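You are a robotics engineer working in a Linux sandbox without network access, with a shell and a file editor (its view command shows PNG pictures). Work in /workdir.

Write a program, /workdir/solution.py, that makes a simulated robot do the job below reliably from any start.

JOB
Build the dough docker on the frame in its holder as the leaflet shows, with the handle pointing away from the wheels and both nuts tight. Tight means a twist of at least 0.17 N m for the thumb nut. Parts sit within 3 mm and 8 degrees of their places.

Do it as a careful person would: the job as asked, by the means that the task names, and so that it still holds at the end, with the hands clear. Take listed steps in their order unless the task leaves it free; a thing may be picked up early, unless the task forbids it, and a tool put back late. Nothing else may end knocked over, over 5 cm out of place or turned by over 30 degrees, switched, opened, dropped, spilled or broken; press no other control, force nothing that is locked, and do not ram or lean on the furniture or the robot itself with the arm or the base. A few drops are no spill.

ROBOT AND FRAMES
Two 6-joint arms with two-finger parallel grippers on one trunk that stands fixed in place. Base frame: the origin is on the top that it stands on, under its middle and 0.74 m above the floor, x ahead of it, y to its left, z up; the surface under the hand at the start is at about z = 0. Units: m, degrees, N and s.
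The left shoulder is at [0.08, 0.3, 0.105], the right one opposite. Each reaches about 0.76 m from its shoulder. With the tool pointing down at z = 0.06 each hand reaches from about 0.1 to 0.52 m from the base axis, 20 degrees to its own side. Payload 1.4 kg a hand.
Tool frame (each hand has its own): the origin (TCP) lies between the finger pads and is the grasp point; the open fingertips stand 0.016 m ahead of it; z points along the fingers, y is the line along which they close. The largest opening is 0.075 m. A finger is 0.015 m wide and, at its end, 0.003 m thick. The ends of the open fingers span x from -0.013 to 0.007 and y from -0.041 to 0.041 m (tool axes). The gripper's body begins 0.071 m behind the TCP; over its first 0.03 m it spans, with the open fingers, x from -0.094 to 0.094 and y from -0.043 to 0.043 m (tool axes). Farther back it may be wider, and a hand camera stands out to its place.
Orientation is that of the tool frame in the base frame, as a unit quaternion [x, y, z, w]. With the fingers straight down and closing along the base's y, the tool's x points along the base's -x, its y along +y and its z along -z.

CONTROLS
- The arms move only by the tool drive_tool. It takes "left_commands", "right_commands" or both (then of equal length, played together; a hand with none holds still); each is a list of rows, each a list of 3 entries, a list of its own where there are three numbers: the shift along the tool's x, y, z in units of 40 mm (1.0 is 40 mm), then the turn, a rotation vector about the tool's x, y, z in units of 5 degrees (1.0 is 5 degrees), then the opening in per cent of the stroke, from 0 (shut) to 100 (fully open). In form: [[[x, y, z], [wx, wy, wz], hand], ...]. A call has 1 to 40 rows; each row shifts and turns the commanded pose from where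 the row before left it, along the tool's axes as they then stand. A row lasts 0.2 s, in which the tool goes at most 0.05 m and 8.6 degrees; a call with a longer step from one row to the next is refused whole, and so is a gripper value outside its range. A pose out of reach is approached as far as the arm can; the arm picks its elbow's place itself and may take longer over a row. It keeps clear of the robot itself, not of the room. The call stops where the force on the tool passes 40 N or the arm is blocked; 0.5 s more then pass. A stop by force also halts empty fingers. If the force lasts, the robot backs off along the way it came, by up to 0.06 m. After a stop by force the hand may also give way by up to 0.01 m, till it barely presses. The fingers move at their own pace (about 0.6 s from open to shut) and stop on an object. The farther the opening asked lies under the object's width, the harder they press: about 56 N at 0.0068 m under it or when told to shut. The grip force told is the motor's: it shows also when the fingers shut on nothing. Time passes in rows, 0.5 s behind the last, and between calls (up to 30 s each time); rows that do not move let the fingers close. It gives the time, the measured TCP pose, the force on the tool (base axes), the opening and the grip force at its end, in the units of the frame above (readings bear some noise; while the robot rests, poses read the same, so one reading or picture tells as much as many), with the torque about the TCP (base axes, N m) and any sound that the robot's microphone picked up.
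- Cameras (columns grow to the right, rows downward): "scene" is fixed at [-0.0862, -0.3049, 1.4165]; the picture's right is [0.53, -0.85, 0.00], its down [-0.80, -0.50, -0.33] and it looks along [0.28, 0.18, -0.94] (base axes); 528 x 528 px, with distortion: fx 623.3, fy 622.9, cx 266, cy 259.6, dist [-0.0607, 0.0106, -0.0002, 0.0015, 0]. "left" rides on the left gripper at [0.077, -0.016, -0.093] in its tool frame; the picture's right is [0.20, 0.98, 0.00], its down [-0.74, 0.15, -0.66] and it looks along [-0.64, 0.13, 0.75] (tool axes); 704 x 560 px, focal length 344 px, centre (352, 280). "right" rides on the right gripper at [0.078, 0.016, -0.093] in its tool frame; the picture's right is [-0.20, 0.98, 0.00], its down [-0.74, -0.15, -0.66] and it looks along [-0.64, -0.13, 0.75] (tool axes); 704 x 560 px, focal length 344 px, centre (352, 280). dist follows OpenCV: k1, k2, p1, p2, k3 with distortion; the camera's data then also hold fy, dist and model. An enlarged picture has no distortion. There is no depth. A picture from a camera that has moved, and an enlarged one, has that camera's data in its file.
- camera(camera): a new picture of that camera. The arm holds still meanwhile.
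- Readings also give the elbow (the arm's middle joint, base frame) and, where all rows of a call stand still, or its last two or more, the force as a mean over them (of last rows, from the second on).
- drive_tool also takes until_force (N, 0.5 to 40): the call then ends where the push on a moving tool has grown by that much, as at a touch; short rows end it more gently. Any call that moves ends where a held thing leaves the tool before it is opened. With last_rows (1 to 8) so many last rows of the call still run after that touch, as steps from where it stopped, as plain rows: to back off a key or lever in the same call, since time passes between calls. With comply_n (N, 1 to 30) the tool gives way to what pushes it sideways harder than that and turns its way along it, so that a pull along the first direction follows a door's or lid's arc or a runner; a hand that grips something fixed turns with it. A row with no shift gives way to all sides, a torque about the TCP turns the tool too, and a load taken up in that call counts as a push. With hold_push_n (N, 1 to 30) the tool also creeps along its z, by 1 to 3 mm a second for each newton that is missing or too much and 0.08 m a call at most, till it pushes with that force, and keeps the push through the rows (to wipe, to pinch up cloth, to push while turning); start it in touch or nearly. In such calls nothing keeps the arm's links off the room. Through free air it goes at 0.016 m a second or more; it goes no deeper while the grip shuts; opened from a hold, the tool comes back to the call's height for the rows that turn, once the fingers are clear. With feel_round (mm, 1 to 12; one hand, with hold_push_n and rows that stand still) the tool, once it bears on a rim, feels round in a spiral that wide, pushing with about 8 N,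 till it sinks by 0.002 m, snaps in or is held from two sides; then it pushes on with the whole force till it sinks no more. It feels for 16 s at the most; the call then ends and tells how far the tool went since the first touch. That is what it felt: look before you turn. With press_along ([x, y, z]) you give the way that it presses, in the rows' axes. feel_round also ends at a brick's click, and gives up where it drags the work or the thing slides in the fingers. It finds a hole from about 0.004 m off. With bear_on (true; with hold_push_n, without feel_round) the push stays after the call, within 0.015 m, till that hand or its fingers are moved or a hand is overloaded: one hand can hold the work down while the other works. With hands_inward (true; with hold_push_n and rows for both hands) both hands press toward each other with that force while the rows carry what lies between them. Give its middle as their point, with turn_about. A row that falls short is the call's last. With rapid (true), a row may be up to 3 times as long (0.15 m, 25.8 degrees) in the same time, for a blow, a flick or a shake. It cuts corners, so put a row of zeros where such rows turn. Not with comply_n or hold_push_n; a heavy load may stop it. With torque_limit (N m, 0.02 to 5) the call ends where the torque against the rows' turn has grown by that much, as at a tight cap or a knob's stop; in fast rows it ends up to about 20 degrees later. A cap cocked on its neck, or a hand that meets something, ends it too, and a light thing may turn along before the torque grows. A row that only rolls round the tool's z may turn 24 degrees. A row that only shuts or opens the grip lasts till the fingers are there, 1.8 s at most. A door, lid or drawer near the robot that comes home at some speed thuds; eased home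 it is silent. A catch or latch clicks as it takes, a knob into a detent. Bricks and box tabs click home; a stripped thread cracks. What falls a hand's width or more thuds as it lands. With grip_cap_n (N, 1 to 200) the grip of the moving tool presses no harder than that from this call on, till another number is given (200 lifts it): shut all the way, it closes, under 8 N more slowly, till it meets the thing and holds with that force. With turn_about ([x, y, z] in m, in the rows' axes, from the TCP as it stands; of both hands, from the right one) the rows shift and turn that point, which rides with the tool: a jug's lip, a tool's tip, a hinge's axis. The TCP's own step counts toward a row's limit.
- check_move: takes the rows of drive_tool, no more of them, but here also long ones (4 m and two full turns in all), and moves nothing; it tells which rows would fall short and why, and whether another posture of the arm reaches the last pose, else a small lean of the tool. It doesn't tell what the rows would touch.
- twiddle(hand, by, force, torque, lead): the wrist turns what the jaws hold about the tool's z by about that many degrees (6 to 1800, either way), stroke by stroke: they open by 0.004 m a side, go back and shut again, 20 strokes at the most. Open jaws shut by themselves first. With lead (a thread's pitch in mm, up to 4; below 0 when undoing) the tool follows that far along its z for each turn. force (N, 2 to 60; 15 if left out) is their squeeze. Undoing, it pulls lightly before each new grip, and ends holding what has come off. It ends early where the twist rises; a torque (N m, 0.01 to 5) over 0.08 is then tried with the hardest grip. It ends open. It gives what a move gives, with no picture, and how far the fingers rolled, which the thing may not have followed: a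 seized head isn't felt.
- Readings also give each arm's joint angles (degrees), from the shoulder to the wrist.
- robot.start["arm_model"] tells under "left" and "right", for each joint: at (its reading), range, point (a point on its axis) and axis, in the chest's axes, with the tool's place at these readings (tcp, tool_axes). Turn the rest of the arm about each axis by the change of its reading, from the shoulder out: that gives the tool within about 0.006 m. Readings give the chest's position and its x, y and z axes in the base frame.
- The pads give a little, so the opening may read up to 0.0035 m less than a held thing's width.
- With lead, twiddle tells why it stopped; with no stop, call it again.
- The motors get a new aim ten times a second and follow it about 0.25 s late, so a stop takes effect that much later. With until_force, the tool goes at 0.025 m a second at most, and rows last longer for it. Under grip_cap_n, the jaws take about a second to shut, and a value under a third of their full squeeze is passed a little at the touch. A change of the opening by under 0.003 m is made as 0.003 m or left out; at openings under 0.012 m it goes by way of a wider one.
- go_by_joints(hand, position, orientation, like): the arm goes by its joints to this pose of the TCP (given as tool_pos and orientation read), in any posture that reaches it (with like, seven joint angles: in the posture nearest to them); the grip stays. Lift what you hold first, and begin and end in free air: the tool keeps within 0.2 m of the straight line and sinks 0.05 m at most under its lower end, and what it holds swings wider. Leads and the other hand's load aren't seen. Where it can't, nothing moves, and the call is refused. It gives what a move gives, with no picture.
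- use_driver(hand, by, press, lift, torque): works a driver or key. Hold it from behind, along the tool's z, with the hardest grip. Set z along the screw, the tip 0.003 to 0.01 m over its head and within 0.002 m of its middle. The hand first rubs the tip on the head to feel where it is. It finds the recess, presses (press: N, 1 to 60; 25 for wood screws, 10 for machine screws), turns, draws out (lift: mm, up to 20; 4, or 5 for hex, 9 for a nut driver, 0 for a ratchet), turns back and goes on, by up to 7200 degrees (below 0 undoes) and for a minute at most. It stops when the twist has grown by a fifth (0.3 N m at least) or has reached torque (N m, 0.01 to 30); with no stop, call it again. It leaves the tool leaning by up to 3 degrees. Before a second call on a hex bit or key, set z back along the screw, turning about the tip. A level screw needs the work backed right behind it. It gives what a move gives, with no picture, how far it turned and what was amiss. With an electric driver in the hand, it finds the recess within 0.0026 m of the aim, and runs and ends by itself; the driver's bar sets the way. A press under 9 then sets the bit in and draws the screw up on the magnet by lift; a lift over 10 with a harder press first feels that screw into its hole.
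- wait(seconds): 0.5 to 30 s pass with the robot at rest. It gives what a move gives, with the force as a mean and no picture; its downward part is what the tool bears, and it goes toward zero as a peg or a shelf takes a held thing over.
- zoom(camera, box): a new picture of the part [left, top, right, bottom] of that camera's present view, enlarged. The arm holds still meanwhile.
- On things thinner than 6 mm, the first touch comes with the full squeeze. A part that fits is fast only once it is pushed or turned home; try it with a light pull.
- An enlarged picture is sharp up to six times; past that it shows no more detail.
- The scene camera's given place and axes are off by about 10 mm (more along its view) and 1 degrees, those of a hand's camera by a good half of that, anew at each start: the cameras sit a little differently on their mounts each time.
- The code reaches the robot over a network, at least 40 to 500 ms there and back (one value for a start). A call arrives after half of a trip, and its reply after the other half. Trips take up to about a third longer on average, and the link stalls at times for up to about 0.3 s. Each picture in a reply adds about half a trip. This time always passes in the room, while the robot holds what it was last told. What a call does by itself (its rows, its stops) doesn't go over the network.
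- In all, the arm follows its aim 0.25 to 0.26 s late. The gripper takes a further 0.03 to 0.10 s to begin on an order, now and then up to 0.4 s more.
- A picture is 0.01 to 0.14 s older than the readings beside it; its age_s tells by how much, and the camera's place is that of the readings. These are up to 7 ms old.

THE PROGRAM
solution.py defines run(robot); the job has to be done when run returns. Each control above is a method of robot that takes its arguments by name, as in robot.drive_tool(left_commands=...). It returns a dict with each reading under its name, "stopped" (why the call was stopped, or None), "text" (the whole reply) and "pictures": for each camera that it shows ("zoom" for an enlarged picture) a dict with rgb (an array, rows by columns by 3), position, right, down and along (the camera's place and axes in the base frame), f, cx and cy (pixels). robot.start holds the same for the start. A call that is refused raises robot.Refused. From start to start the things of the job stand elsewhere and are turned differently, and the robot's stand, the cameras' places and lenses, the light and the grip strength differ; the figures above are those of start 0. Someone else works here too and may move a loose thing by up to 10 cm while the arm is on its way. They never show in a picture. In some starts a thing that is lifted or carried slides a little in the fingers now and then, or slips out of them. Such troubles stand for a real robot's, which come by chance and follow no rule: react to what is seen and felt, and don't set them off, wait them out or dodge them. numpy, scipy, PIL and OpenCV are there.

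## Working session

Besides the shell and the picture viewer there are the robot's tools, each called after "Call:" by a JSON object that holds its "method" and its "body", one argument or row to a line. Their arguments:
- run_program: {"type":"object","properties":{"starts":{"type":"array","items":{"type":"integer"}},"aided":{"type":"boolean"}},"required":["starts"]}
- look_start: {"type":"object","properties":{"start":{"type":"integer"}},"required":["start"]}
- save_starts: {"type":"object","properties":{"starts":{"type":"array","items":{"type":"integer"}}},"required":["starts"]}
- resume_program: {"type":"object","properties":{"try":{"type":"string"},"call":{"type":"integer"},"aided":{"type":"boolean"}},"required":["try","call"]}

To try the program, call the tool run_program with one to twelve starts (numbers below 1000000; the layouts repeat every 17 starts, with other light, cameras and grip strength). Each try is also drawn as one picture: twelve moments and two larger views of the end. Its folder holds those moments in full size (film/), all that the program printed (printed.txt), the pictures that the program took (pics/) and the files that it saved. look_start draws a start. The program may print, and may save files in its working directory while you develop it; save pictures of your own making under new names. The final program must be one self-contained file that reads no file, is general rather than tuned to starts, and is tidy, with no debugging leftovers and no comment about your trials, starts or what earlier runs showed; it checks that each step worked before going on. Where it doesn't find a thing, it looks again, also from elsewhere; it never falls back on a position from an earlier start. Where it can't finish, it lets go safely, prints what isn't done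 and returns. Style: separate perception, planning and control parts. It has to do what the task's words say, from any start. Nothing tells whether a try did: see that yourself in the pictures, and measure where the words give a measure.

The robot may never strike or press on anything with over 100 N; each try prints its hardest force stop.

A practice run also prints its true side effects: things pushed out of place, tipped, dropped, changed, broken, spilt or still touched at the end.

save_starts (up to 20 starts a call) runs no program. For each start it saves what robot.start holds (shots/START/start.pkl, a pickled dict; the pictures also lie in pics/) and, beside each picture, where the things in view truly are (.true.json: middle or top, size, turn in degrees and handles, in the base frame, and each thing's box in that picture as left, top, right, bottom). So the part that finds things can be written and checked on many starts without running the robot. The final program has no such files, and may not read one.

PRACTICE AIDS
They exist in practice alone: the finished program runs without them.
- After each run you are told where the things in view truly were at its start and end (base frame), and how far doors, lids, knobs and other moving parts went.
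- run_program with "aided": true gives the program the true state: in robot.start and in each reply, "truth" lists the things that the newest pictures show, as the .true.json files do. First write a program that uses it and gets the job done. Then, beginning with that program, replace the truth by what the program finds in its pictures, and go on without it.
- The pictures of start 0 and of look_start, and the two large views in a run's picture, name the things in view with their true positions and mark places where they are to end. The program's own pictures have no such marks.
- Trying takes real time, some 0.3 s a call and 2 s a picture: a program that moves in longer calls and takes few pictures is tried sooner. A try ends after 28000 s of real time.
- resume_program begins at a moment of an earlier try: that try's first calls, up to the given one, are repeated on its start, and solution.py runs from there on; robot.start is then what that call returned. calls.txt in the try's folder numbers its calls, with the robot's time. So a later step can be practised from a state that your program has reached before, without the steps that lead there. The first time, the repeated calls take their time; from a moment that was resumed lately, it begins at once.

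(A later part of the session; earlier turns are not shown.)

View /tmp/s.png

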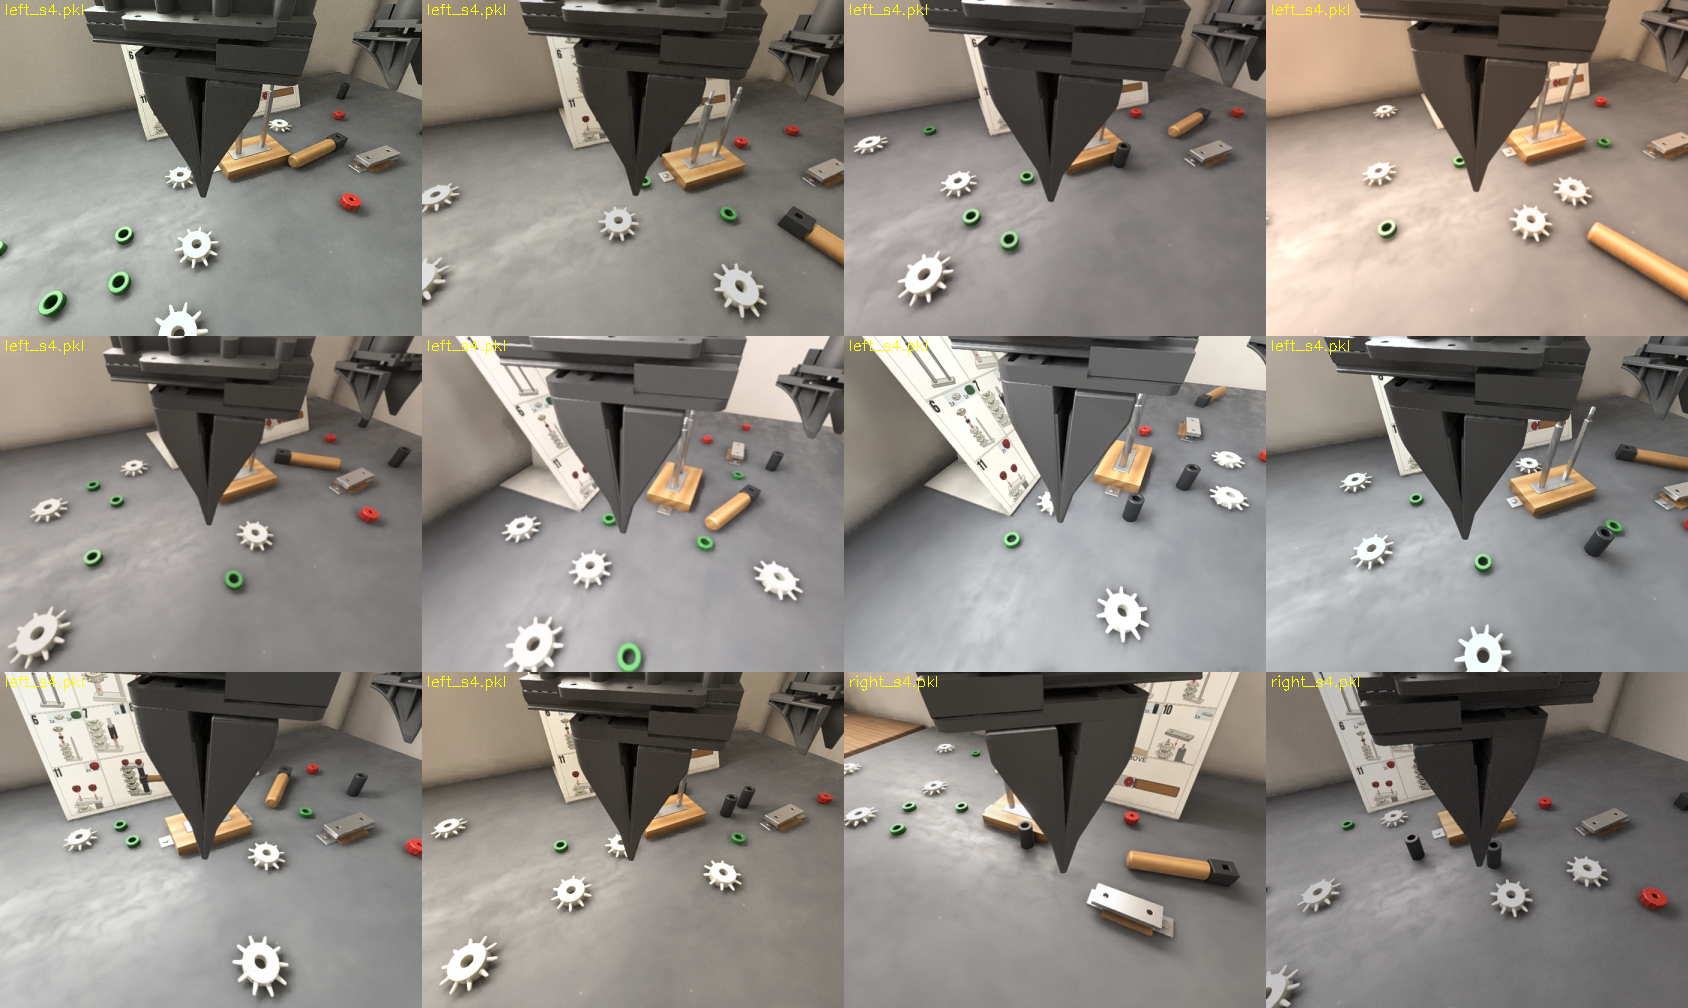

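```bash
cd /workdir/dev; cat src/f1_scene.py src/f2_sight.py src/g_plan.py
```

```text
# =============================================================================
# Perception: what is known of the table
# =============================================================================
class Scene:
    def __init__(self):
        self.holder = self.frame = self.leaflet = self.rest = None
        self.loose, self.mounted = [], []

    def things(self):
        return self.loose + self.mounted

    def assembly(self):
        """The edge model of the frame with all that is on it; the wheels may have spun, so their spikes are left out."""
        shape = Shape().add(FRAME).add(HOLDER, edges=False)
        for thing in self.mounted:
            shape.add(HUB if thing.kind is WHEEL else thing.kind.shape, inverse(self.frame) @ thing.pose)
        return shape

    def furniture(self):
        """The leaflet, and all behind it."""
        if self.leaflet is None:
            return []
        depth = LEAFLET_LENGTH * np.sin(np.radians(LEAFLET_LEAN))
        board = box((0, -LEAFLET_WIDTH / 2, 0), (120, LEAFLET_WIDTH / 2, LEAFLET_LENGTH))
        return [board.at(self.leaflet @ pose(rotation=turn([0, LEAFLET_LEAN, 0]))),
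                box((depth, -1500, 0), (depth + 500, 1500, 1000)).at(self.leaflet)]

    def fixtures(self):
        solids = []
        if self.holder is not None:
            solids += [box((-65, -40, 0), (65, 40, PLATE_TOP)).at(self.holder),
                       box((-86, -12, 0), (86, 12, 7)).at(self.holder)]
            solids += [cylinder(radius, 0, top, x).at(self.frame) for x in (ROUND_POST, SQUARE_POST)
                       for radius, top in ((6, SHOULDER), (3, STUD_TOP))]
        if self.rest is not None:
            solids += [box((-29, -17, 0), (29, 17, REST_HEIGHT)).at(self.rest), box((-50, -12, 0), (50, 12, 6)).at(self.rest)]
        return solids


# =============================================================================
# Perception: a held part, and how it stands to the frame
# =============================================================================
PAD = np.array([0.0, 0.0, 9 * MM])      # where the fingers bear on a part, in the tool's axes


def find_held(kind, view, tool, hold):
    """A part between the fingers of a tool (in the camera's axes); it may have swung or slid since it had that hold."""
    best = locate(kind.shape, view, [tool @ hold], trust(1.5 * MM, (1, 1.5), 1), 2.5 * MM, scale=2.5, keep=2)
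    for swings, reach in (((-10, -5, 5, 10), 3 * MM), (range(-40, 41, 5), 10 * MM)):
        guesses = [tool @ turned_about(hold, PAD, turn([0, swing, 0])) for swing in swings]
        fit = locate(kind.shape, view, guesses, trust(2 * MM, (1, 2), 1), reach, scale=2.5, keep=4)
        if fit.support > 0.9 * best.support and fit.evidence > 1.15 * best.evidence:
            best = fit
        if best.support > 0.45:
            break
    return best


def watch_held(shot, assembly, frame, kind, fingers, relative, hold):
    """Fits of a part in the other hand's fingers, believed at that pose relative to the frame, and of the frame."""
    gripped = Shape().add(kind.shape).add(fingers, inverse(hold))
    seen = shot.seen(frame)
    stand = locate(assembly, shot.view.behind(gripped, seen @ relative), [seen], trust(2 * MM, 0.7, 0.7), 6 * MM)
    view = shot.view.behind(assembly, stand.pose)
    tool = locate(gripped, view, [stand.pose @ relative], trust(2 * MM, 1, 1), 6 * MM, scale=2).pose @ inverse(hold)
    return find_held(kind, view.behind(fingers, tool), tool, hold), stand


def relative_pose(sightings):
    """The part's pose in the frame's axes, from fits of both in each of some views."""
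    first, total, pull = None, np.zeros((6, 6)), np.zeros(6)
    for part, frame in sightings:
        relative = inverse(frame.pose) @ part.pose
        first = relative if first is None else first
        back = relative[:3, :3].T
        carry = np.block([[back, -back @ np.cross(relative[:3, 3], np.eye(3)).T], [np.zeros((3, 3)), back]])
        sight = np.append(part.pose[:3, 3] @ part.pose[:3, :3], np.zeros(3))
        weights = np.linalg.inv(np.linalg.inv(part.weights) + carry @ np.linalg.inv(frame.weights) @ carry.T
                                + 0.015 ** 2 * np.outer(sight, sight) + np.linalg.inv(trust(0.15 * MM, 0.3, 0.3)))
        total, pull = total + weights, pull + weights @ drift(first, relative)
    step = np.linalg.solve(total, pull)
    return first @ pose(step[:3], turn(np.degrees(step[3:])))


# =============================================================================
# Planning: what the arms must keep clear of
# =============================================================================
TABLE = box((-2000, -2000, -500), (2000, 2000, 0))
TRUNK = cylinder(58, 0, 900)


@lru_cache(maxsize=32)
def finger_balls(opening):
    """Balls (x, y, z, radius) that fill both fingers at that opening (mm), in the tool's axes."""
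    balls = []
    for z in (14, 10, 6, 2, -3, -8, -14, -21, -30, -41):
        thickness = np.interp(z, (-48, -13.3, 16), (20.5, 6.4, 1.8))
        radius = max(thickness / 2, 2.0)
        front = np.interp(z, (-48, -25, 16), (-58, -40, -7.4))
        for x in np.linspace(front + radius, 7.2 - radius, round((7.2 - front) / (2.4 * radius)) + 1):
            balls += [(x, side * (opening + thickness) / 2, z, radius) for side in (-1, 1)]
    return np.array(balls) * MM


def gripper_balls(arm):
    camera = arm.read_mount[:3, 3] / MM
    balls = [(x, y, -69, 17) for x in (-80, -55, -30, -5) for y in (-36, -12, 12, 36)]
    balls += [(-44, 0, -105, 32), (-44, 0, -140, 32), (-44, 0, -170, 42)]
    balls += [(*camera, 17), (*(camera + (9, 0, -22)), 20)]
    balls += [(*(camera + share * ((-20, 0, -125) - camera)), 8) for share in (0.3, 0.5, 0.7)]
    return np.array(balls) * MM


def part_balls(kind, hold):
    """Balls that fill a held part, in the tool's axes."""
    low, high = np.array(kind.solids[-1].half), kind.height * MM
    radius = min(high, kind.width * MM) / 2
    reach = np.maximum(low[:2] + kind.solids[-1].radius - radius, 0)
    spots = [np.linspace(-r, r, round(2 * r / radius) + 1) for r in (*reach, high / 2 - radius)]
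    centres = np.array(list(itertools.product(*spots)))
    if kind.solids[-1].radius:
        centres[:, :2] *= np.minimum(1, reach[0] / (np.linalg.norm(centres[:, :2], axis=1, keepdims=True) + 1e-9))
    centres = carried(hold, centres + kind.solids[-1].pose[:3, 3])
    return np.column_stack([centres, np.full(len(centres), radius)])


def rod_between(a, b, radius):
    return Solid(pose((a + b) / 2, shortest_turn(UP, b - a)), UP * (np.linalg.norm(b - a) / 2 + 0.6 * radius), radius)


def arm_solids(arm, joints):
    shoulder, elbow, knuckle, wrist = arm.bones(joints)
    tool = arm.tool(joints)
    return [rod_between(shoulder, elbow, 0.05), rod_between(elbow, knuckle, 0.06), rod_between(knuckle, wrist, 0.045),
            box((-100, -60, -170), (15, 60, 16)).at(tool), box((0, -35, -130), (95, 35, -75)).at(tool)]


def foot_solids(arm, berth):
    """An arm's foot, with the berth (mm) that the robot itself gives it."""
    place = pose((*arm.base[:2], 0))
    plate = Solid(place, np.array([40, 102, 8 + berth]) * MM, berth * MM)
    return [cylinder(20 + berth, 0, 135 + berth).at(place), plate]


def gaps(balls, solids, horizon=0.03):
    """For each stack of balls (n, m, 4) the least gap to any of the solids, up to the horizon."""
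    least = np.full(len(balls), horizon)
    if not len(balls):
        return least
    middle = balls[..., :3].mean(1)
    extent = (np.linalg.norm(balls[..., :3] - middle[:, None], axis=-1) + balls[..., 3]).max(1)
    for solid in solids:
        near = np.flatnonzero(solid.distances(middle) < extent + horizon)
        if len(near):
            least[near] = np.minimum(least[near], (solid.distances(balls[near, :, :3]) - balls[near, :, 3]).min(1))
    return least


def placed(balls, poses):
    centres = balls[:, :3] @ poses[:, :3, :3].transpose(0, 2, 1) + poses[:, None, :3, 3]
    return np.concatenate([centres, np.broadcast_to(balls[:, 3:], centres.shape[:2] + (1,))], axis=-1)


def balls_along(a, b, shares, radius):
    centres = a[:, None] + np.array(shares)[:, None] * (b - a)[:, None]
    return np.concatenate([centres, np.full(centres.shape[:2] + (1,), radius)], axis=-1)


class Room:
    """The free room of one arm, with the other arm at the given joint angles."""

    def __init__(self, arm, scene, other, other_joints):
        self.arm, self.scene = arm, scene
        self.far = scene.furniture() + [TRUNK] + foot_solids(other, 70) + arm_solids(other, other_joints)
        self.fixed = self.far + foot_solids(arm, 28) + scene.fixtures()

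    def things(self, but=None):
        return [solid for thing in self.scene.things() if thing is not but for solid in thing.solids()]

    def body_gap(self, joints, tools, solids):
        shoulder, elbow, knuckle, wrist = self.arm.bones(joints)
        gripper = placed(gripper_balls(self.arm), tools)
        upper_arm = balls_along(shoulder, elbow, (0.3, 0.55, 0.8, 1.0), 0.042)
        forearm = np.concatenate([balls_along(elbow, knuckle, (0.25, 0.5, 0.75, 1.0), 0.045),
                                  balls_along(knuckle, wrist, (0.5,), 0.042)], axis=1)
        hand = np.concatenate([gripper, placed(np.array([(0, 0, -0.01, 0.045)]), tools)], axis=1)
        offsets, along = hand[..., :3] - shoulder[:, None], unit(elbow - shoulder)[:, None]
        offsets -= np.clip(np.sum(offsets * along, -1, keepdims=True), 0, UPPER_ARM) * along
        own = np.min(np.linalg.norm(offsets, axis=-1) - hand[..., 3], axis=1) - 0.05
        return np.min([gaps(gripper, solids), gaps(forearm, solids), gaps(upper_arm, self.far), own], axis=0)

    def gap(self, joints, opening, load=None):
        """The least gap of the whole arm, and of the balls that it carries, to anything."""
        tools = self.arm.tool(joints)
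        balls = finger_balls(round(opening)) if load is None else np.vstack([finger_balls(round(opening)), load])
        solids = self.fixed + self.things() + [TABLE]
        return np.minimum(self.body_gap(joints, tools, solids), gaps(placed(balls, tools), solids))

    def cost(self, tools, opening, target=None):
        """How awkward each pose is, with the fingers round the target; infinite where it can't be taken."""
        shape, tools = tools.shape[:-2], tools.reshape(-1, 4, 4)
        joints = self.arm.joints_for(tools)
        slack = self.arm.slack(joints)
        cost = np.full(len(tools), np.inf)
        good = np.flatnonzero(slack > 3)
        solids = self.fixed + self.things(but=target)
        body = self.body_gap(joints[good], tools[good], solids + [TABLE] + (target.solids() if target else [])) / MM
        good, body = good[body > 3], body[body > 3]
        balls = placed(finger_balls(round(opening)), tools[good])
        fingers, floor = gaps(balls, solids) / MM, gaps(balls, [TABLE]) / MM
        awkward = (np.maximum(1 - slack[good] / 12, 0) ** 2 * 6 + np.maximum(1 - body / 15, 0) ** 2 * 8
                   + np.maximum(1 - fingers / 8, 0) ** 2 * 6 + (joints[good, 4] / 60) ** 2 + (joints[good, 5] / 110) ** 2)
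        cost[good] = np.where((fingers > 1.2) & (floor > 1.2), awkward, np.inf)
        return cost.reshape(shape)

    def route(self, start, goal, opening, load=None):
        """Joint angles to pass through from start to goal, clear of everything; None if there is no way."""
        if self.arm.slack(goal) < 0:
            return None
        ends = self.arm.tool(np.array([start, goal]))[:, :3, 3]
        end_gaps = self.gap(np.array([start, goal]), opening, load)
        known = {}

        def free(a, b, margin):
            key = (a.tobytes(), b.tobytes(), margin)
            if key not in known:
                joints = np.linspace(a, b, int(np.abs(b - a).max() / 1.5) + 3)
                away = np.linalg.norm(self.arm.tool(joints)[:, None, :3, 3] - ends, axis=-1)
                needed = np.minimum(margin, (end_gaps - 1.5 * MM + 0.25 * away).min(1))
                known[key] = bool(np.all(self.gap(joints, opening, load) >= needed))
            return known[key]

        outs, ins = self.stopovers(start), self.stopovers(goal)
        ways = [[]] + [[via] for via in outs + ins] + [[a, b] for a in outs for b in ins]
        ways = sorted(([start, *way, goal] for way in ways),
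                      key=lambda way: np.abs(np.diff(way, axis=0)).max(1).sum() + 8 * len(way))
        for margin in (22 * MM, 10 * MM):
            for way in ways:
                if all(free(a, b, margin) for a, b in zip(way[:1] + way[-2:0:-1], way[1:2] + way[:1:-1])):
                    return way[1:]
        return None

    def stopovers(self, joints):
        """Postures above this one and nearer to the shoulder."""
        T = self.arm.tool(joints)
        inward = unit((self.arm.base - T[:3, 3]) * (1, 1, 0))
        poses = [shifted(T, UP * up + inward * back) for up in (0.03, 0.07, 0.13) for back in (0, 0.07)]
        poses += [tool_pose((*self.arm.base[:2], 0) + reach * direction(joints[0]) + UP * height, joints[0], 35)
                  for reach, height in ((0.27, 0.13), (0.27, 0.25), (0.38, 0.23))]
        return [via for via in self.arm.joints_for(np.array(poses)) if self.arm.slack(via) > 2]


# =============================================================================
# Planning: grasps
# =============================================================================
HOVER = 40 * MM           # above a grasp, where the hand looks before it goes down
APPROACH = 22.0           # mm of a part's underside above the studs, where the hand looks before it goes down
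FINGER_PLAY = 14.0        # mm by which the fingers open wider than the part
RELEASE_PLAY = 8.0
REGRIP = 5.0              # the cost of setting a part down and taking it again


@lru_cache(maxsize=8)
def grips(kind):
    """Tool poses in the part's axes that take it between the fingertips, and what each costs."""
    poses, costs = [], []
    for (x, height), heading, tilt in itertools.product(kind.sites, (0, 180), range(-50, 61, 5)):
        if heading and kind.spin < 360:
            continue
        R = tool_pose((0, 0, 0), heading, tilt)[:3, :3]
        lowest = R @ (np.copysign(7.0, tilt), 0, 16)
        lead = np.interp(tilt, (-25, 25), (-1, 1)) * (7.5 if kind is WHEEL else 5.5 if height < 4.5 else 3.5)
        over = R @ (lead, 0, 16)
        poses.append(pose(np.array([x - over[0], 0, height - lowest[2]]) * MM, R))
        costs.append(((tilt - 32) / 20) ** 2 + (20 if kind is WHEEL and not 25 <= abs(tilt) <= 60 else 0))
    return np.array(poses), np.array(costs)


def spins(step, finest=10):
    return np.array([upright((0, 0, 0), angle) for angle in np.arange(0, 360, step or finest)])


@dataclass
class Transfer:
    """How a part is taken from where it lies, and where it is taken to."""
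    arm: Arm
    thing: Thing
    grip: np.ndarray      # the tool in the part's axes
    pick: np.ndarray      # the tool where it takes the part
    goal: np.ndarray      # the part where it is to end
    mounts: bool          # on its seat, or else on the table for a better grip
    cost: float


def lifted(poses, heights):
    poses = np.repeat(poses[..., None, :, :], len(heights), axis=-3)
    poses[..., 2, 3] += heights
    return poses


def pick_costs(room, thing):
    """For each grip on a part, the best tool pose and its cost."""
    kind = thing.kind
    poses, costs = grips(kind)
    tools = (thing.pose @ spins(kind.spin))[None] @ poses[:, None]
    cost = room.cost(tools, kind.width + FINGER_PLAY, thing)
    fine = np.isfinite(cost)
    cost[fine] += 0.3 * room.cost(lifted(tools[fine], [HOVER / 2, HOVER]), kind.width + FINGER_PLAY, thing).sum(1)
    return tools[np.arange(len(poses)), cost.argmin(1)], cost.min(1) + costs / 2


def free_descent(room, step, tools):
    """How far above its seat (m) each grip must let the part go, and how awkward the way there is."""
    top = STUD_TOP + APPROACH - step.z
    worst, left = np.zeros(len(tools)), np.full(len(tools), np.inf)
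    going = np.arange(len(tools))
    for height in np.linspace(top, 1.5, int(top / 7) + 2):
        cost = room.cost(lifted(tools[going], [height * MM])[:, 0], step.kind.width + RELEASE_PLAY)
        if step.z + height > SHOULDER - min(step.kind.height, 20) - 8:
            worst[going] = np.maximum(worst[going], cost)
        going = going[cost < worst[going] + 4]
        left[going] = height * MM
    return left, worst


def stroke_lengths(cost):
    """From the costs of headings all round, how far the hand can turn clockwise from each."""
    easy = cost < 7
    lengths, going = np.zeros(cost.shape), easy
    for back in range(1, cost.shape[-1]):
        going = going & np.roll(easy, back, axis=-1)
        lengths += going * 360 / cost.shape[-1]
    return lengths


def mount_costs(room, step):
    """For each grip, the best pose of the seated part and its cost."""
    kind = step.kind
    poses, costs = grips(kind)
    seats = room.scene.frame @ step.seat @ spins(kind.spin if kind.spin > 90 else 0)
    left, worst = free_descent(room, step, (seats[None] @ poses[:, None]).reshape(-1, 4, 4))
    cost = (worst + (left / 0.035) ** 2).reshape(len(poses), -1)
    if kind is NUT:
        cost = np.where(left.reshape(cost.shape) < 2 * MM, cost, np.inf)
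        cost = cost / 2 + (240 / (stroke_lengths(cost) + 1e-3)) ** 2
    return seats[cost.argmin(1)], cost.min(1) + costs / 2


def spare_places(room, kind):
    """Clear places on the table, in reach of both arms, where a part may be set down."""
    grid = np.array([(x, y, 0.01) for x in np.arange(0.18, 0.43, 0.02) for y in np.arange(-0.4, 0.41, 0.02)])
    clear = np.min([solid.distances(grid) for solid in room.fixed + room.things()], axis=0)
    middle = kind.solids[0].pose[:3, 3] * (1, 1, 0)
    places = []
    for _ in range(6):
        spot = grid[np.argmax(np.minimum(clear, 0.11) - 0.08 * np.abs(grid[:, 1]))] * (1, 1, 0)
        clear[np.linalg.norm(grid - spot, axis=1) < 0.1] = 0
        places += [pose(spot) @ spin @ pose(-middle) for spin in spins(30 if kind.spin > 90 else 360)
                   if kind.spin <= 90 or yaw_of(spin) % 360 < kind.spin]
    solids = room.fixed + room.things()
    return [T for T in places if gaps(part_balls(kind, T)[None], solids)[0] > 15 * MM]


def plan_transfer(rooms, things, step):
    """The next move of one of these parts: to its seat, or to where a grip for that can be had."""
    poses = grips(step.kind)[0]
    seats, mounting = map(np.array, zip(*[mount_costs(room, step) for room in rooms]))

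    def table(stops):
        return map(np.array, zip(*[zip(*[pick_costs(room, stop) for room in rooms]) for stop in stops]))

    def cheapest(total):
        return np.unravel_index(total.argmin(), total.shape), total.min()

    picks, picking = table(things)
    (i, a, k), cost = cheapest(picking + mounting)
    best = Transfer(rooms[a].arm, things[i], poses[k], picks[i, a, k], seats[a, k], True, cost)
    stops = [Thing(step.kind, T) for T in spare_places(rooms[0], step.kind)] if cost > REGRIP + mounting.min() else []
    if stops:
        puts, putting = table(stops)
        rest = (putting + mounting).min((1, 2))
        hops = (putting[:, None] + putting[None]).min((2, 3)) + REGRIP
        for _ in range(2):
            rest = np.minimum(rest, (hops + rest).min(1))
        (i, j, a, k), cost = cheapest(picking[:, None] + (putting + rest[:, None, None])[None] + REGRIP)
        if cost < best.cost:
            best = Transfer(rooms[a].arm, things[i], poses[k], picks[i, a, k], puts[j, a, k] @ inverse(poses[k]), False, cost)
    return best if np.isfinite(best.cost) else None


def lookouts(room, point, across):
    """Poses from which the camera sees the point from well aside of that heading, the best first."""
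    choices = np.array(list(itertools.product(range(-130, 131, 10), (0.14, 0.19, 0.24), (30, 40, 50))))
    tools = np.array([tool_pose(point - back * direction(heading) + 0.03 * UP, heading, tilt)
                      for heading, back, tilt in choices])
    cost = room.cost(tools, MAX_OPENING) + 10 * choices[:, 1] + 8 * np.cos(np.radians(choices[:, 0] - across)) ** 2
    fine = np.flatnonzero(np.isfinite(cost))
    fine = fine[room.gap(room.arm.joints_for(tools[fine]), MAX_OPENING) > 25 * MM]
    return tools[fine[np.argsort(cost[fine])]]
```

```bash
cd /workdir/dev; cat src/h_hand.py src/i_job.py hook.py x5.py
```

```text
# =============================================================================
# Control: one hand
# =============================================================================
ROW_SHIFT, ROW_TURN = 0.04, 7.5       # the longest row used
ROWS_PER_CALL = 40


class Setback(Exception):
    """A step did not go as planned; the job looks again and retries."""


class Hand:
    """Drives one arm with its gripper, and takes pictures with its camera."""

    def __init__(self, robot, side):
        self.robot, self.side, self.arm = robot, side, Arm(side, robot.start)
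        self.reply = robot.start
        self.anchor()
        self.asked = MAX_OPENING
        self.held = self.hold = None     # the part in the fingers, and its pose in the tool's axes

    def anchor(self):
        """Takes the command to be where the tool is, as at the start and after a stop."""
        self.aim = self.reading          # the commanded pose
        self.course = self.joints        # where the joints would stand if the hand touched nothing
        self.bias = np.zeros(6)          # by how much the command has to lead that, apart from friction
        self.moves = 0                   # through free air, that the bias was learnt from

    @property
    def reading(self):
        return read_pose(self.reply, self.side)

    @property
    def joints(self):
        return self.arm.read_joints(self.reading)

    @property
    def tool(self):
        return self.arm.tool(self.joints)

    @property
    def opening(self):
        return self.reply[f"{self.side}_width"] / MM

    @property
    def strain(self):
        """How far the command lies beyond the tool, in the base frame."""
        return (self.arm.tool(self.course) - self.tool)[:3, 3]

    def drive(self, aims, **options):
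        """Plays one row for each commanded pose; tells why it fell short, if it did."""
        for first in range(0, len(aims), ROWS_PER_CALL):
            rows = []
            for aim in aims[first:first + ROWS_PER_CALL]:
                step, self.aim = inverse(self.aim) @ aim, aim
                rows.append([(step[:3, 3] / 0.04).tolist(), (turn_vector(step[:3, :3]) / 5).tolist(),
                             100 * self.asked / MAX_OPENING])
            self.reply = self.robot.drive_tool(**{f"{self.side}_commands": rows}, **options)
            stopped = self.reply["stopped"] or ("out of reach" if "out of reach" in self.reply["text"] else None)
            if stopped:
                self.anchor()
                return stopped
        return None

    def follow(self, way, pace=1.0, opening=None, **options):
        """Runs through these joint angles, easing in and out; a new opening is reached first."""
        corners = [self.course, *way]
        joints = np.vstack([np.linspace(a, b, int(np.abs(b - a).max() / 2) + 2) for a, b in zip(corners, corners[1:])])
        poses = self.arm.reading(joints)
        rows = np.cumsum([0] + [max(distance(a, b) / ROW_SHIFT, turn_between(a, b) / ROW_TURN) / pace + 1e-9
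                                for a, b in zip(poses, poses[1:])])
        speeds = np.ones(1)
        while speeds.sum() < rows[-1]:
            ramp = np.arange(len(speeds) + 1)
            speeds = np.minimum(1, 0.4 * (1 + np.minimum(ramp, ramp[::-1])))
        marks = np.append(0, np.cumsum(speeds)) / speeds.sum() * rows[-1]
        joints = np.column_stack([np.interp(marks, rows, column) for column in joints.T])
        aims, sense = [], np.zeros(6)
        if opening is not None:
            aims, self.asked = [self.aim], opening
        for before, after in zip(joints, joints[1:]):
            sense = np.clip(sense + (after - before) / 0.12, -1, 1)
            aims.append(self.arm.reading(after + self.bias + sense * self.arm.friction(after)))
        self.course = joints[-1]
        return self.drive(aims, **options)

    def travel(self, way, pace=1.0, **options):
        """Follows a way through free air."""
        self.course = self.joints
        stopped = self.follow(way, pace, **options)
        if stopped:
            raise Setback(f"the {self.side} arm fell short: {stopped}")
        self.moves += 1
        self.bias += (self.course - self.joints) * max(0.15, 1 / (self.moves + 0.3))

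    def line(self, goal):
        """Joint angles along the straight line of the tool from its course to the goal."""
        start = self.arm.tool(self.course)
        count = int(max(distance(start, goal) / 0.008, turn_between(start, goal) / 4)) + 1
        way = self.arm.joints_for(np.array([blend(start, goal, (k + 1) / count) for k in range(count)]))
        if self.arm.slack(way).min() < -1:
            raise Setback(f"the {self.side} arm cannot reach that far")
        return way

    def glide(self, goal, pace=0.5, **options):
        self.course = self.joints
        self.travel(self.line(goal), pace, **options)

    def press(self, goal, pace=0.25, **options):
        """Moves the command along a straight line, whether or not the tool can follow."""
        return self.follow(self.line(goal), pace, **options)

    def settle(self, goal, tolerance, point=(0, 0, 0), tries=3):
        """Goes to the goal, and tries anew till that point of the tool is within the tolerance (twice that in height)."""
        for _ in range(tries):
            self.glide(goal, 0.3)
            miss = carried(self.tool, point) - carried(goal, point)
            note("   settle", miss / MM)  # DBG
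            if np.linalg.norm(miss * (1, 1, 0.5)) < tolerance:
                break

    def open_to(self, opening, force=200):
        self.asked = float(np.clip(opening, 0, MAX_OPENING))
        self.drive([self.aim], grip_cap_n=force)

    def look(self, point=None, zoom=2.0, wide=False):
        """A view from the camera: wide, enlarged round a point, or both."""
        lens, pictures = self.arm.lens, []
        if point is not None:
            half = lens.size / zoom / 2
            middle = np.clip(lens.project(carried(inverse(self.arm.camera(self.joints)), point)), half, lens.size - half)
            corners = np.concatenate([middle - half, middle + half]).astype(int).tolist()
            pictures.append(self.robot.zoom(camera=self.side, box=corners)["pictures"]["zoom"])
        if point is None or wide:
            pictures.append(self.robot.camera(camera=self.side)["pictures"][self.side])
        view = View([Picture.of(data) for data in pictures])
        joints = self.arm.read_joints(camera_pose(pictures[0]) @ inverse(self.arm.read_mount))
        return Shot(self.arm, joints, view.behind(finger_shape(round(self.opening)), inverse(self.arm.camera_in_tool)))


# =============================================================================
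# Control: the job
# =============================================================================
GRIP_FORCE = 25


class Job:
    def __init__(self, robot):
        self.hands = [Hand(robot, side) for side in ("left", "right")]
        self.scene = Scene()
        self.calibration = Calibration([hand.arm for hand in self.hands])

    def other(self, hand):
        return self.hands[1 - self.hands.index(hand)]

    def room(self, hand):
        return Room(hand.arm, self.scene, self.other(hand).arm, self.other(hand).joints)

    def go(self, hand, T):
        load = part_balls(hand.held.kind, hand.hold) if hand.held else None
        way = self.room(hand).route(hand.joints, hand.arm.joints_for(T), max(hand.opening, hand.asked), load)
        if way is None:
            raise Setback(f"no free way for the {hand.side} arm")
        hand.travel(way)

    def go_to_any(self, hand, poses):
        for T in poses:
            try:
                self.go(hand, T)
                return True
            except Setback:
                continue
        return False

    @staticmethod
    def parking(arm):
        return tool_pose((0.24, 0.42 * arm.outward, 0.22), 30 * arm.outward, 30)

    def park(self, hand):
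        if distance(hand.tool, self.parking(hand.arm)) > 0.02:
            self.go(hand, self.parking(hand.arm))

    def find_camera(self, hand):
        views = {}
        for opening in (MAX_OPENING, 0):
            hand.open_to(opening)
            views[opening] = View(hand.look(hand.tool[:3, 3], 2.4, wide=True).view.pictures)
        fit = fit_mount(hand.arm, views.pop(0), views)
        note("mount", hand.side, fit.support, (inverse(fit.pose) - hand.arm.read_mount)[:3, 3] / MM)  # DBG
        hand.arm.mount = inverse(fit.pose)

    def calibrate(self, hand):
        hand.asked = 30
        for back, z, swing, tilt in ((0.12, 0.19, 0, 20), (0.07, 0.195, 0, 35), (0.02, 0.195, 45, 45),
                                     (0.02, 0.195, -45, 45), (0.04, 0.2, 0, 55)):
            holder = self.scene.holder
            heading = heading_of(holder[:3, 3] - hand.arm.base)
            T = tool_pose(holder[:3, 3] - back * direction(heading) + z * UP, heading + swing, tilt)
            if not np.isfinite(self.room(hand).cost(T[None], 30)[0]) or not self.go_to_any(hand, [T]):
                note("skip view", back, swing)  # DBG
                continue
            shot = hand.look(holder[:3, 3] + 0.1 * UP, 2, wide=True)
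            if any(seen[0].arm is hand.arm for seen in self.calibration.sightings):
                fit = locate(FRAME_IN_HOLDER, shot.view, [shot.seen(holder)], trust(0.01, 2, 2), 0.008, scale=0.8, keep=2)
            else:
                guesses = [shot.seen(turned_about(holder, hand.tool[:3, 3], turn([x, y, 0])))
                           for x in range(-6, 7, 3) for y in range(-6, 7, 3)]
                fit = locate(FRAME_IN_HOLDER, View(shot.view.pictures[1:], shot.view.blind), guesses,
                             trust(0.03, 5, 5), 0.025, scale=0.7, keep=5)
                fit = refine(FRAME_IN_HOLDER, shot.view, fit.pose, fit.pose, trust(0.03, 5, 5))
            note("calib", hand.side, round(fit.support, 2), fit.count)  # DBG
            if fit.support > 0.45:
                self.calibration.add(shot, fit)
                self.scene.holder = self.scene.frame = self.calibration.holder
        note("errors", hand.arm.errors, self.calibration.place)  # DBG

    def sight(self, hand, thing, reach=10 * MM):
        shot = hand.look(thing.middle, 2.5 if thing.kind.solids[0].radius else 1.5)
        guesses = [shot.seen(thing.pose @ upright((0, 0, 0), spin))
                   for spin in (np.arange(-15, 16, 6) if thing.kind is WHEEL else (0,))]
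        fit = locate(thing.kind.shape, shot.view, guesses, trust(5 * MM, 1.0, 8), reach)
        T = shot.camera @ fit.pose
        note("sight", thing.kind.name, round(fit.support, 2), fit.count, (T - thing.pose)[:3, 3] / MM, lean_of(T), versus(thing.kind, T))  # DBG
        draw(shot, [(thing.kind.shape, fit.pose)], "sight")  # DBG
        return upright(T[:3, 3], yaw_of(T) if thing.kind.spin else yaw_of(thing.pose))

    def see_held(self, hand, shot):
        kind = hand.held.kind
        fit = find_held(kind, shot.view, inverse(hand.arm.camera_in_tool), hand.hold)
        hold = hand.arm.camera_in_tool @ fit.pose
        note("held", round(fit.support, 2), fit.count, drift(hand.hold, hold)[:3] / MM, np.degrees(drift(hand.hold, hold)[3:]), versus(kind, shot.camera @ fit.pose))  # DBG
        hand.hold = hold
        return fit

    def take(self, hand, transfer):
        thing, kind = transfer.thing, transfer.thing.kind
        hand.asked = kind.width + FINGER_PLAY
        self.go(hand, raised(transfer.pick, HOVER))
        seen = self.sight(hand, thing, 50 * MM)
        pick = seen @ inverse(thing.pose) @ transfer.pick
        hand.settle(pick, 1.2 * MM)
        hand.open_to(0, GRIP_FORCE)
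        note("gripped", hand.opening, hand.reply[hand.side + "_grip_force"])  # DBG
        hand.held, hand.hold = thing, inverse(hand.tool) @ pick @ inverse(transfer.grip)
        hand.hold[1, 3] = 0
        self.scene.loose.remove(thing)
        hand.glide(raised(pick, HOVER))
        shot = hand.look(hand.tool[:3, 3], 3 if kind.solids[0].radius else 1.7)
        fit = self.see_held(hand, shot)
        draw(shot, [(kind.shape, fit.pose)], "held")  # DBG

    def aim(self, hand, frame, watcher=None):
        """Where the frame stands for the hand that holds a part over it."""
        kind, assembly = hand.held.kind, self.scene.assembly()
        shot = hand.look((hand.tool @ hand.hold)[:3, 3] - 0.01 * UP, 2)
        held = self.see_held(hand, shot)
        stand = locate(assembly, shot.view.behind(kind.shape, held.pose), [shot.seen(frame)], trust(2 * MM, 0.7, 0.7), 5 * MM)
        sightings = [(held, stand)] if stand.support > 0.3 else []
        note("frame", round(stand.support, 2), stand.count, rel(held, stand), versus(None, shot.camera @ stand.pose))  # DBG
        draw(shot, [(kind.shape, held.pose), (assembly, stand.pose)], "aim")  # DBG
        frame = shot.camera @ stand.pose if sightings else frame
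        part = hand.tool @ hand.hold
        if watcher:
            shot = watcher.look(part[:3, 3] - 0.01 * UP, 3.5)
            held, stand = watch_held(shot, assembly, self.scene.frame, kind, finger_shape(round(hand.opening)),
                                     inverse(frame) @ part, hand.hold)
            note("watch", round(stand.support, 2), round(held.support, 2), held.count, rel(held, stand))  # DBG
            draw(shot, [(kind.shape, held.pose), (assembly, stand.pose)], "watch")  # DBG
            if min(held.support, stand.support) > 0.3:
                sightings.append((held, stand))
        if not sightings:
            raise Setback("the frame is not seen under the part")
        seen = frame @ relative_pose(sightings)
        note("fused", rel(relative_pose(sightings)), true_place(kind))  # DBG
        hand.hold = inverse(hand.tool) @ pose(part[:3, 3], seen[:3, :3])
        return shifted(frame, part[:3, 3] - seen[:3, 3])

    def call_watcher(self, hand):
        """Brings the other hand's camera to where it sees this hand's part from the side."""
        watcher, part = self.other(hand), (hand.tool @ hand.hold)[:3, 3]
        watcher.asked = MAX_OPENING
        poses = lookouts(self.room(watcher), part - 0.02 * UP, heading_of(part - hand.arm.camera(hand.joints)[:3, 3]))
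        note("lookout", len(poses), ht(poses[0]) if len(poses) else "", poses[:1, :3, 3])  # DBG
        return watcher if self.go_to_any(watcher, poses[:6]) else None

    def plan(self, step):
        rooms = [Room(hand.arm, self.scene, self.other(hand).arm,
                      self.other(hand).arm.joints_for(self.parking(self.other(hand).arm))) for hand in self.hands]
        transfer = plan_transfer(rooms, [thing for thing in self.scene.loose if thing.kind is step.kind], step)
        hand = self.hands[transfer.arm is self.hands[1].arm]
        note("PLAN", step, hand.side, transfer.thing.pose[:2, 3], ht(transfer.pick), ht(transfer.goal @ transfer.grip), round(transfer.cost, 1), transfer.mounts)  # DBG
        return hand, transfer

    def set_down(self, hand, transfer):
        put = transfer.goal @ inverse(hand.hold)
        self.go(hand, raised(put, HOVER))
        hand.glide(raised(put, 1 * MM))
        hand.open_to(hand.held.kind.width + FINGER_PLAY)
        thing, hand.held = hand.held, None
        thing.pose = transfer.goal
        self.scene.loose.append(thing)
        hand.glide(raised(put, HOVER))

    def fetch(self, step):
        while True:
            hand, transfer = self.plan(step)
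            self.park(self.other(hand))
            self.take(hand, transfer)
            if transfer.mounts:
                return hand, transfer
            self.set_down(hand, transfer)


# ---------------------------------------------------------------- development harness
import json, os, pickle, sys, time, traceback
np.set_printoptions(precision=2, suppress=True, linewidth=200)
NAMES = {'docker wheel': WHEEL, 'spacer ring': RING, 'long sleeve': SLEEVE, 'docker handle': HANDLE, 'top link': LINK, 'thumb nut': NUT}
KINDS = {k.name: k for k in STOCK}
class Dev:
    calls = 0; clock = 0; truth = []; every = {}; drawn = 0; log = None; saved = 0
class Counted:
    def __init__(self, robot, start):
        self.robot, self.start, self.Refused = robot, start, robot.Refused
    def __getattr__(self, name):
        def call(**kw):
            r = getattr(self.robot, name)(**kw)
            Dev.calls += 1; Dev.clock = r.get('clock', Dev.clock)
            if r.get('truth'):
                Dev.truth = r['truth']
                for t in r['truth']: Dev.every[(t['name'], tuple(np.round(t['centre'], 2)))] = t
            if r.get('stopped'): note('  !stopped', r['stopped'], '|', r['text'][:400].replace('\n', ' '))
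            for l in r.get('text', '').splitlines():
                if not l.startswith(('clock', 'left_', 'right_', 'chest', 'left joints allow', 'right joints allow')) and name not in ('zoom', 'camera', 'check_move'): note('  >', l[:250])
            return r
        return call
def tru(*names):
    return ' | '.join('%s %s y%.0f t%s' % (t['name'].split()[-1], (np.array(t['centre']) * 1e3).round().astype(int), t['yaw'], t.get('tilt')) for t in Dev.truth if t['name'].split()[-1] in names and abs(t['centre'][2]) > .03)
def note(*a):
    print('%4d %5.0f' % (Dev.calls, Dev.clock), *[round(float(x), 2) if isinstance(x, (float, np.floating)) else x for x in a], file=Dev.log, flush=True)
def ht(T): return '%.0f/%.0f' % (wrap(heading_of(T[:3, 1]) - 90), np.degrees(np.arctan2(T[:3, 2] @ np.cross(T[:3, 1], UP), -T[2, 2])))
def true_pose(t):
    c = np.array(t['centre']); c[2] = 0 if t['name'] != 'top link' else .012
    if t['name'] == 'docker handle': c = c - direction(float(t['yaw'])) * .055
    if t['name'] == 'leaflet': return upright(c - direction(t['yaw'] + 90.) * .0965, t['yaw'] + 90)
    return upright(c, t['yaw'])
def versus(kind, T):
    mid = carried(T, kind.solids[0].pose[:3, 3] if kind else (0, 0, .0815))
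    c = [t for t in Dev.truth if NAMES.get(t['name'], 0) is kind or (kind is None and t['name'] == 'docker frame')]
    if not c: return ''
    t = min(c, key=lambda t: np.linalg.norm(mid - t['centre']))
    return 'est-true %s yaw %.1f true tilt %s est %.1f' % ((mid - t['centre']) / MM, wrap(yaw_of(T) - t['yaw'], (kind.spin or 1e-3) if kind else 360), t.get('tilt'), lean_of(T))
def draw(shot, items, name):
    pic = shot.view.pictures[0]; im = pic.rgb[:, :, ::-1].copy()
    for k, (shape, T) in enumerate(items):
        for p, P, n in View([pic], shot.view.blind).edges(shape, T):
            for u in p.project(P): cv2.circle(im, (int(round(u[0] * 16)), int(round(u[1] * 16))), 12, [(255, 0, 255), (0, 255, 255), (255, 255, 0)][k % 3], -1, cv2.LINE_AA, 4)
    os.makedirs('dbg', exist_ok=True); cv2.imwrite('dbg/%04d_%s.jpg' % (Dev.calls, name), im)
    pickle.dump(dict(side=shot.arm.side, joints=shot.joints, pics=[(p.rgb, p.focal, p.centre) for p in shot.view.pictures], blind=shot.view.blind.solids, camera=shot.camera,
                     cit=shot.arm.camera_in_tool, poses=[T for _, T in items], truth=Dev.truth), open('dbg/%04d_%s.pkl' % (Dev.calls, name), 'wb'))
def plain(x, job):
    if isinstance(x, Kind): return ('@kind', x.name)
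    if isinstance(x, Arm): return ('@arm', x.side)
    if isinstance(x, (Thing, Transfer)): return ('@' + type(x).__name__, {k: plain(v, job) for k, v in vars(x).items()})
    if isinstance(x, list): return [plain(v, job) for v in x]
    return x
def revive(x, job):
    if isinstance(x, tuple) and x and isinstance(x[0], str):
        if x[0] == '@kind': return KINDS[x[1]]
        if x[0] == '@arm': return [h.arm for h in job.hands if h.side == x[1]][0]
        if x[0][0] == '@': return globals()[x[0][1:]](**{k: revive(v, job) for k, v in x[1].items()})
    if isinstance(x, list): return [revive(v, job) for v in x]
    return x
def checkpoint(job, name, extra=None):
    s = dict(name=name, calls=Dev.calls, extra=plain(extra, job), scene={k: plain(v, job) for k, v in vars(job.scene).items()},
             hands=[dict({k: plain(v, job) for k, v in vars(h).items() if k not in ('robot', 'arm', 'reply')}, reply={k: v for k, v in h.reply.items() if k != 'pictures'}) for h in job.hands],
             arms=[(h.arm.mount, h.arm.errors) for h in job.hands], origin=Dev.origin)
    os.makedirs('cp', exist_ok=True); pickle.dump(s, open('cp/%04d.pkl' % Dev.calls, 'wb')); note('checkpoint', name, Dev.calls)
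def true_scene(s, T):
    for t in T:
        if t['name'] in NAMES: s.loose.append(Thing(NAMES[t['name']], true_pose(t)))
        if t['name'] == 'docker frame': s.frame = s.holder = true_pose(t)
        if t['name'] == 'leaflet': s.leaflet = true_pose(t)
        if t['name'] == 'top link': s.rest = raised(true_pose(t), -.012)
def begin(robot):
    Dev.log = open('log.txt', 'w')
    if 'arm_model' in robot.start and robot.start['clock'] == 0:
        Dev.origin = os.path.abspath('start.pkl'); pickle.dump(robot.start, open('start.pkl', 'wb')); Dev.truth = robot.start.get('truth') or []
        for t in Dev.truth: Dev.every[(t['name'], tuple(np.round(t['centre'], 2)))] = t
        return Job(Counted(robot, robot.start)), None
    s = pickle.load(open(RESUME, 'rb')); Dev.origin = s['origin']
    if not os.path.exists(Dev.origin): Dev.origin = ORIGIN
    job = Job(Counted(robot, pickle.load(open(Dev.origin, 'rb')))); Dev.calls = s['calls']
    vars(job.scene).update({k: revive(v, job) for k, v in s['scene'].items()})
    for h, d, (m, e) in zip(job.hands, s['hands'], s['arms']):
        vars(h).update({k: revive(v, job) for k, v in d.items()}); h.arm.mount = m; h.arm.set_errors(e)
    return job, (s['name'], revive(s['extra'], job))
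def run(robot):
    job, state = begin(robot)
    try: experiment(job, state)
    except Exception:
        traceback.print_exc(file=Dev.log); Dev.log.flush(); print('FAILED', traceback.format_exc()[-300:])
def true_place(kind):
    f = [t for t in Dev.truth if t['name'] == 'docker frame']; c = [t for t in Dev.truth if NAMES.get(t['name'], 0) is kind and t['centre'][2] > .1]
    if not f or not c: return ''
    f = f[0]; t = max(c, key=lambda t: t['centre'][2]); p = carried(inverse(upright(np.array(f['centre']) - .0815 * UP, f['yaw'])), t['centre']) / MM
    return 'true mid %s tilt %s frame tilt %s' % (p.round(1), t.get('tilt'), f.get('tilt'))
def rel(a, b=None):
    T = a if b is None else inverse(b.pose) @ a.pose
    return '%s lean %s' % ((T[:3, 3] / MM).round(1), np.degrees(T[:2, 2]).round(1))
def ready(job):
    for hand in job.hands: job.find_camera(hand)
    for hand, s in zip(job.hands, (1, -1)):
        for x, y, z, yaw, tilt in [(.30,.33,.17,5,5),(.27,.30,.15,-95,0),(.27,.15,.17,-35,5)]:
            hand.travel([hand.arm.joints_for(tool_pose((x, y * s, z), yaw * s, tilt))]); hand.look()
        hand.travel([hand.arm.joints_for(job.parking(hand.arm))])
    true_scene(job.scene, Dev.every.values()); note('known', [t.kind.name for t in job.scene.loose])
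    for hand in job.hands:
        job.calibrate(hand); job.park(hand)
    checkpoint(job, 'ready')
def line_up(job, hand, transfer, step):
    seat = inverse(job.scene.frame) @ transfer.goal
    at = lambda frame, height, a=0: frame @ raised(seat, (height - step.z) * MM) @ upright((0, 0, 0), a) @ inverse(hand.hold)
    frame = job.scene.frame
    job.go(hand, at(frame, STUD_TOP + 15))
    watcher = job.call_watcher(hand)
    frame = job.aim(hand, frame, watcher)
    hand.settle(at(frame, STUD_TOP + 5), 1.2 * MM, hand.hold[:3, 3], 2)
    frame = job.aim(hand, frame, watcher)
    hand.settle(at(frame, STUD_TOP + 3), 1 * MM, hand.hold[:3, 3])
    return frame, at, watcher
def experiment(job, state):
    steps = leaflet_steps()
    if not state: ready(job)
    if not job.scene.mounted:
        step = steps[-3]
        hand, transfer = job.fetch(step)
        frame, at, watcher = line_up(job, hand, transfer, step)
        for h in (144, 132):
            hand.press(at(frame, h)); note(h, hand.strain / MM, tru('link', 'frame'))
        hand.open_to(LINK.width + RELEASE_PLAY)
        thing, hand.held = hand.held, None; thing.pose = transfer.goal; job.scene.mounted.append(thing)
        hand.glide(at(frame, 165)); note(tru('link', 'frame'))
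        checkpoint(job, 'ready')
    step = steps[-2]
    hand, transfer = job.fetch(step)
    frame, at, watcher = line_up(job, hand, transfer, step)
    checkpoint(job, 'over', transfer)
    hand.press(at(frame, 145)); note(hand.strain / MM, hand.reply[hand.side + '_wrist_force'], tru('nut', 'link', 'frame'))
    job.aim(hand, frame, watcher)
    z = ((hand.tool @ hand.hold)[2, 3] - frame[2, 3]) / MM; note('z', z)
    if z > 149: return
    if watcher: job.park(watcher)
    cost = job.room(hand).cost(np.array([at(frame, z, -x) for x in range(0, 200, 5)]), 50)
    L = 5 * (np.argmax(cost > 8) - 1); note('L', L)
    frames = {0: frame, L: frame}
    def arc(z, a, b):
        return hand.arm.joints_for(np.array([at(blend(frames[0], frames[L], x / L), z, -x) for x in np.linspace(a, b, 25)]))
    W = lambda: (hand.opening, hand.reply[hand.side + '_wrist_torque'])
    def look(a, z):
        shot = hand.look(carried(frames[a], (step.x * MM, 0, .14)), 2)
        shape = job.scene.assembly(); nut = raised(step.seat, (z - step.z) * MM)
        stand = locate(Shape().add(shape).add(NUT.shape, nut, edges=False), shot.view, [shot.seen(frames[a])], trust(2 * MM, 1, 1), 6 * MM)
        fit = locate(NUT.shape, shot.view.behind(shape, stand.pose), [stand.pose @ nut], trust((.3 * MM, .3 * MM, 2 * MM), .5, 1), 3 * MM, scale=2.5)
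        T = shot.camera @ stand.pose
        note('look', a, round(stand.support, 2), round(fit.support, 2), rel(fit, stand), 'moved', (T @ nut - frames[a] @ nut)[:3, 3] / MM, turn_vector(T[:3, :3] @ frames[a][:3, :3].T))
        draw(shot, [(NUT.shape, fit.pose), (shape, stand.pose)], 'nut'); frames[a] = T
        return (inverse(stand.pose) @ fit.pose)[2, 3] / MM
    z = 147; seated = 0
    for stroke in range(40):
        force = [12, 12, 12, 12, 20, 20, 30, 30, 45, 45, 60, 60][min(seated, 11)]
        s = hand.follow(arc(z - (2 if stroke < 2 else .3), 0, L), .9 if z > 141.5 else .6, opening=0, grip_cap_n=force)
        note('turned', force, s, hand.strain / MM, *W(), tru('nut', 'frame'))
        z = max(141, z - L / 360)
        if stroke in (0, 4):
            hand.open_to(50); z = look(L, z)
        s = hand.follow(arc(z, L, 0), 1, opening=50)
        note('back', s, round(z, 1), hand.strain / MM, *W(), tru('nut', 'frame'))
        if stroke % 4 == 0 or z < 141.6: z = look(0, z)
        seated += z < 141.3
        if seated == 1: checkpoint(job, 'turning', [transfer, frames[0], frames[L], z, L])
        if seated > 11: break
```

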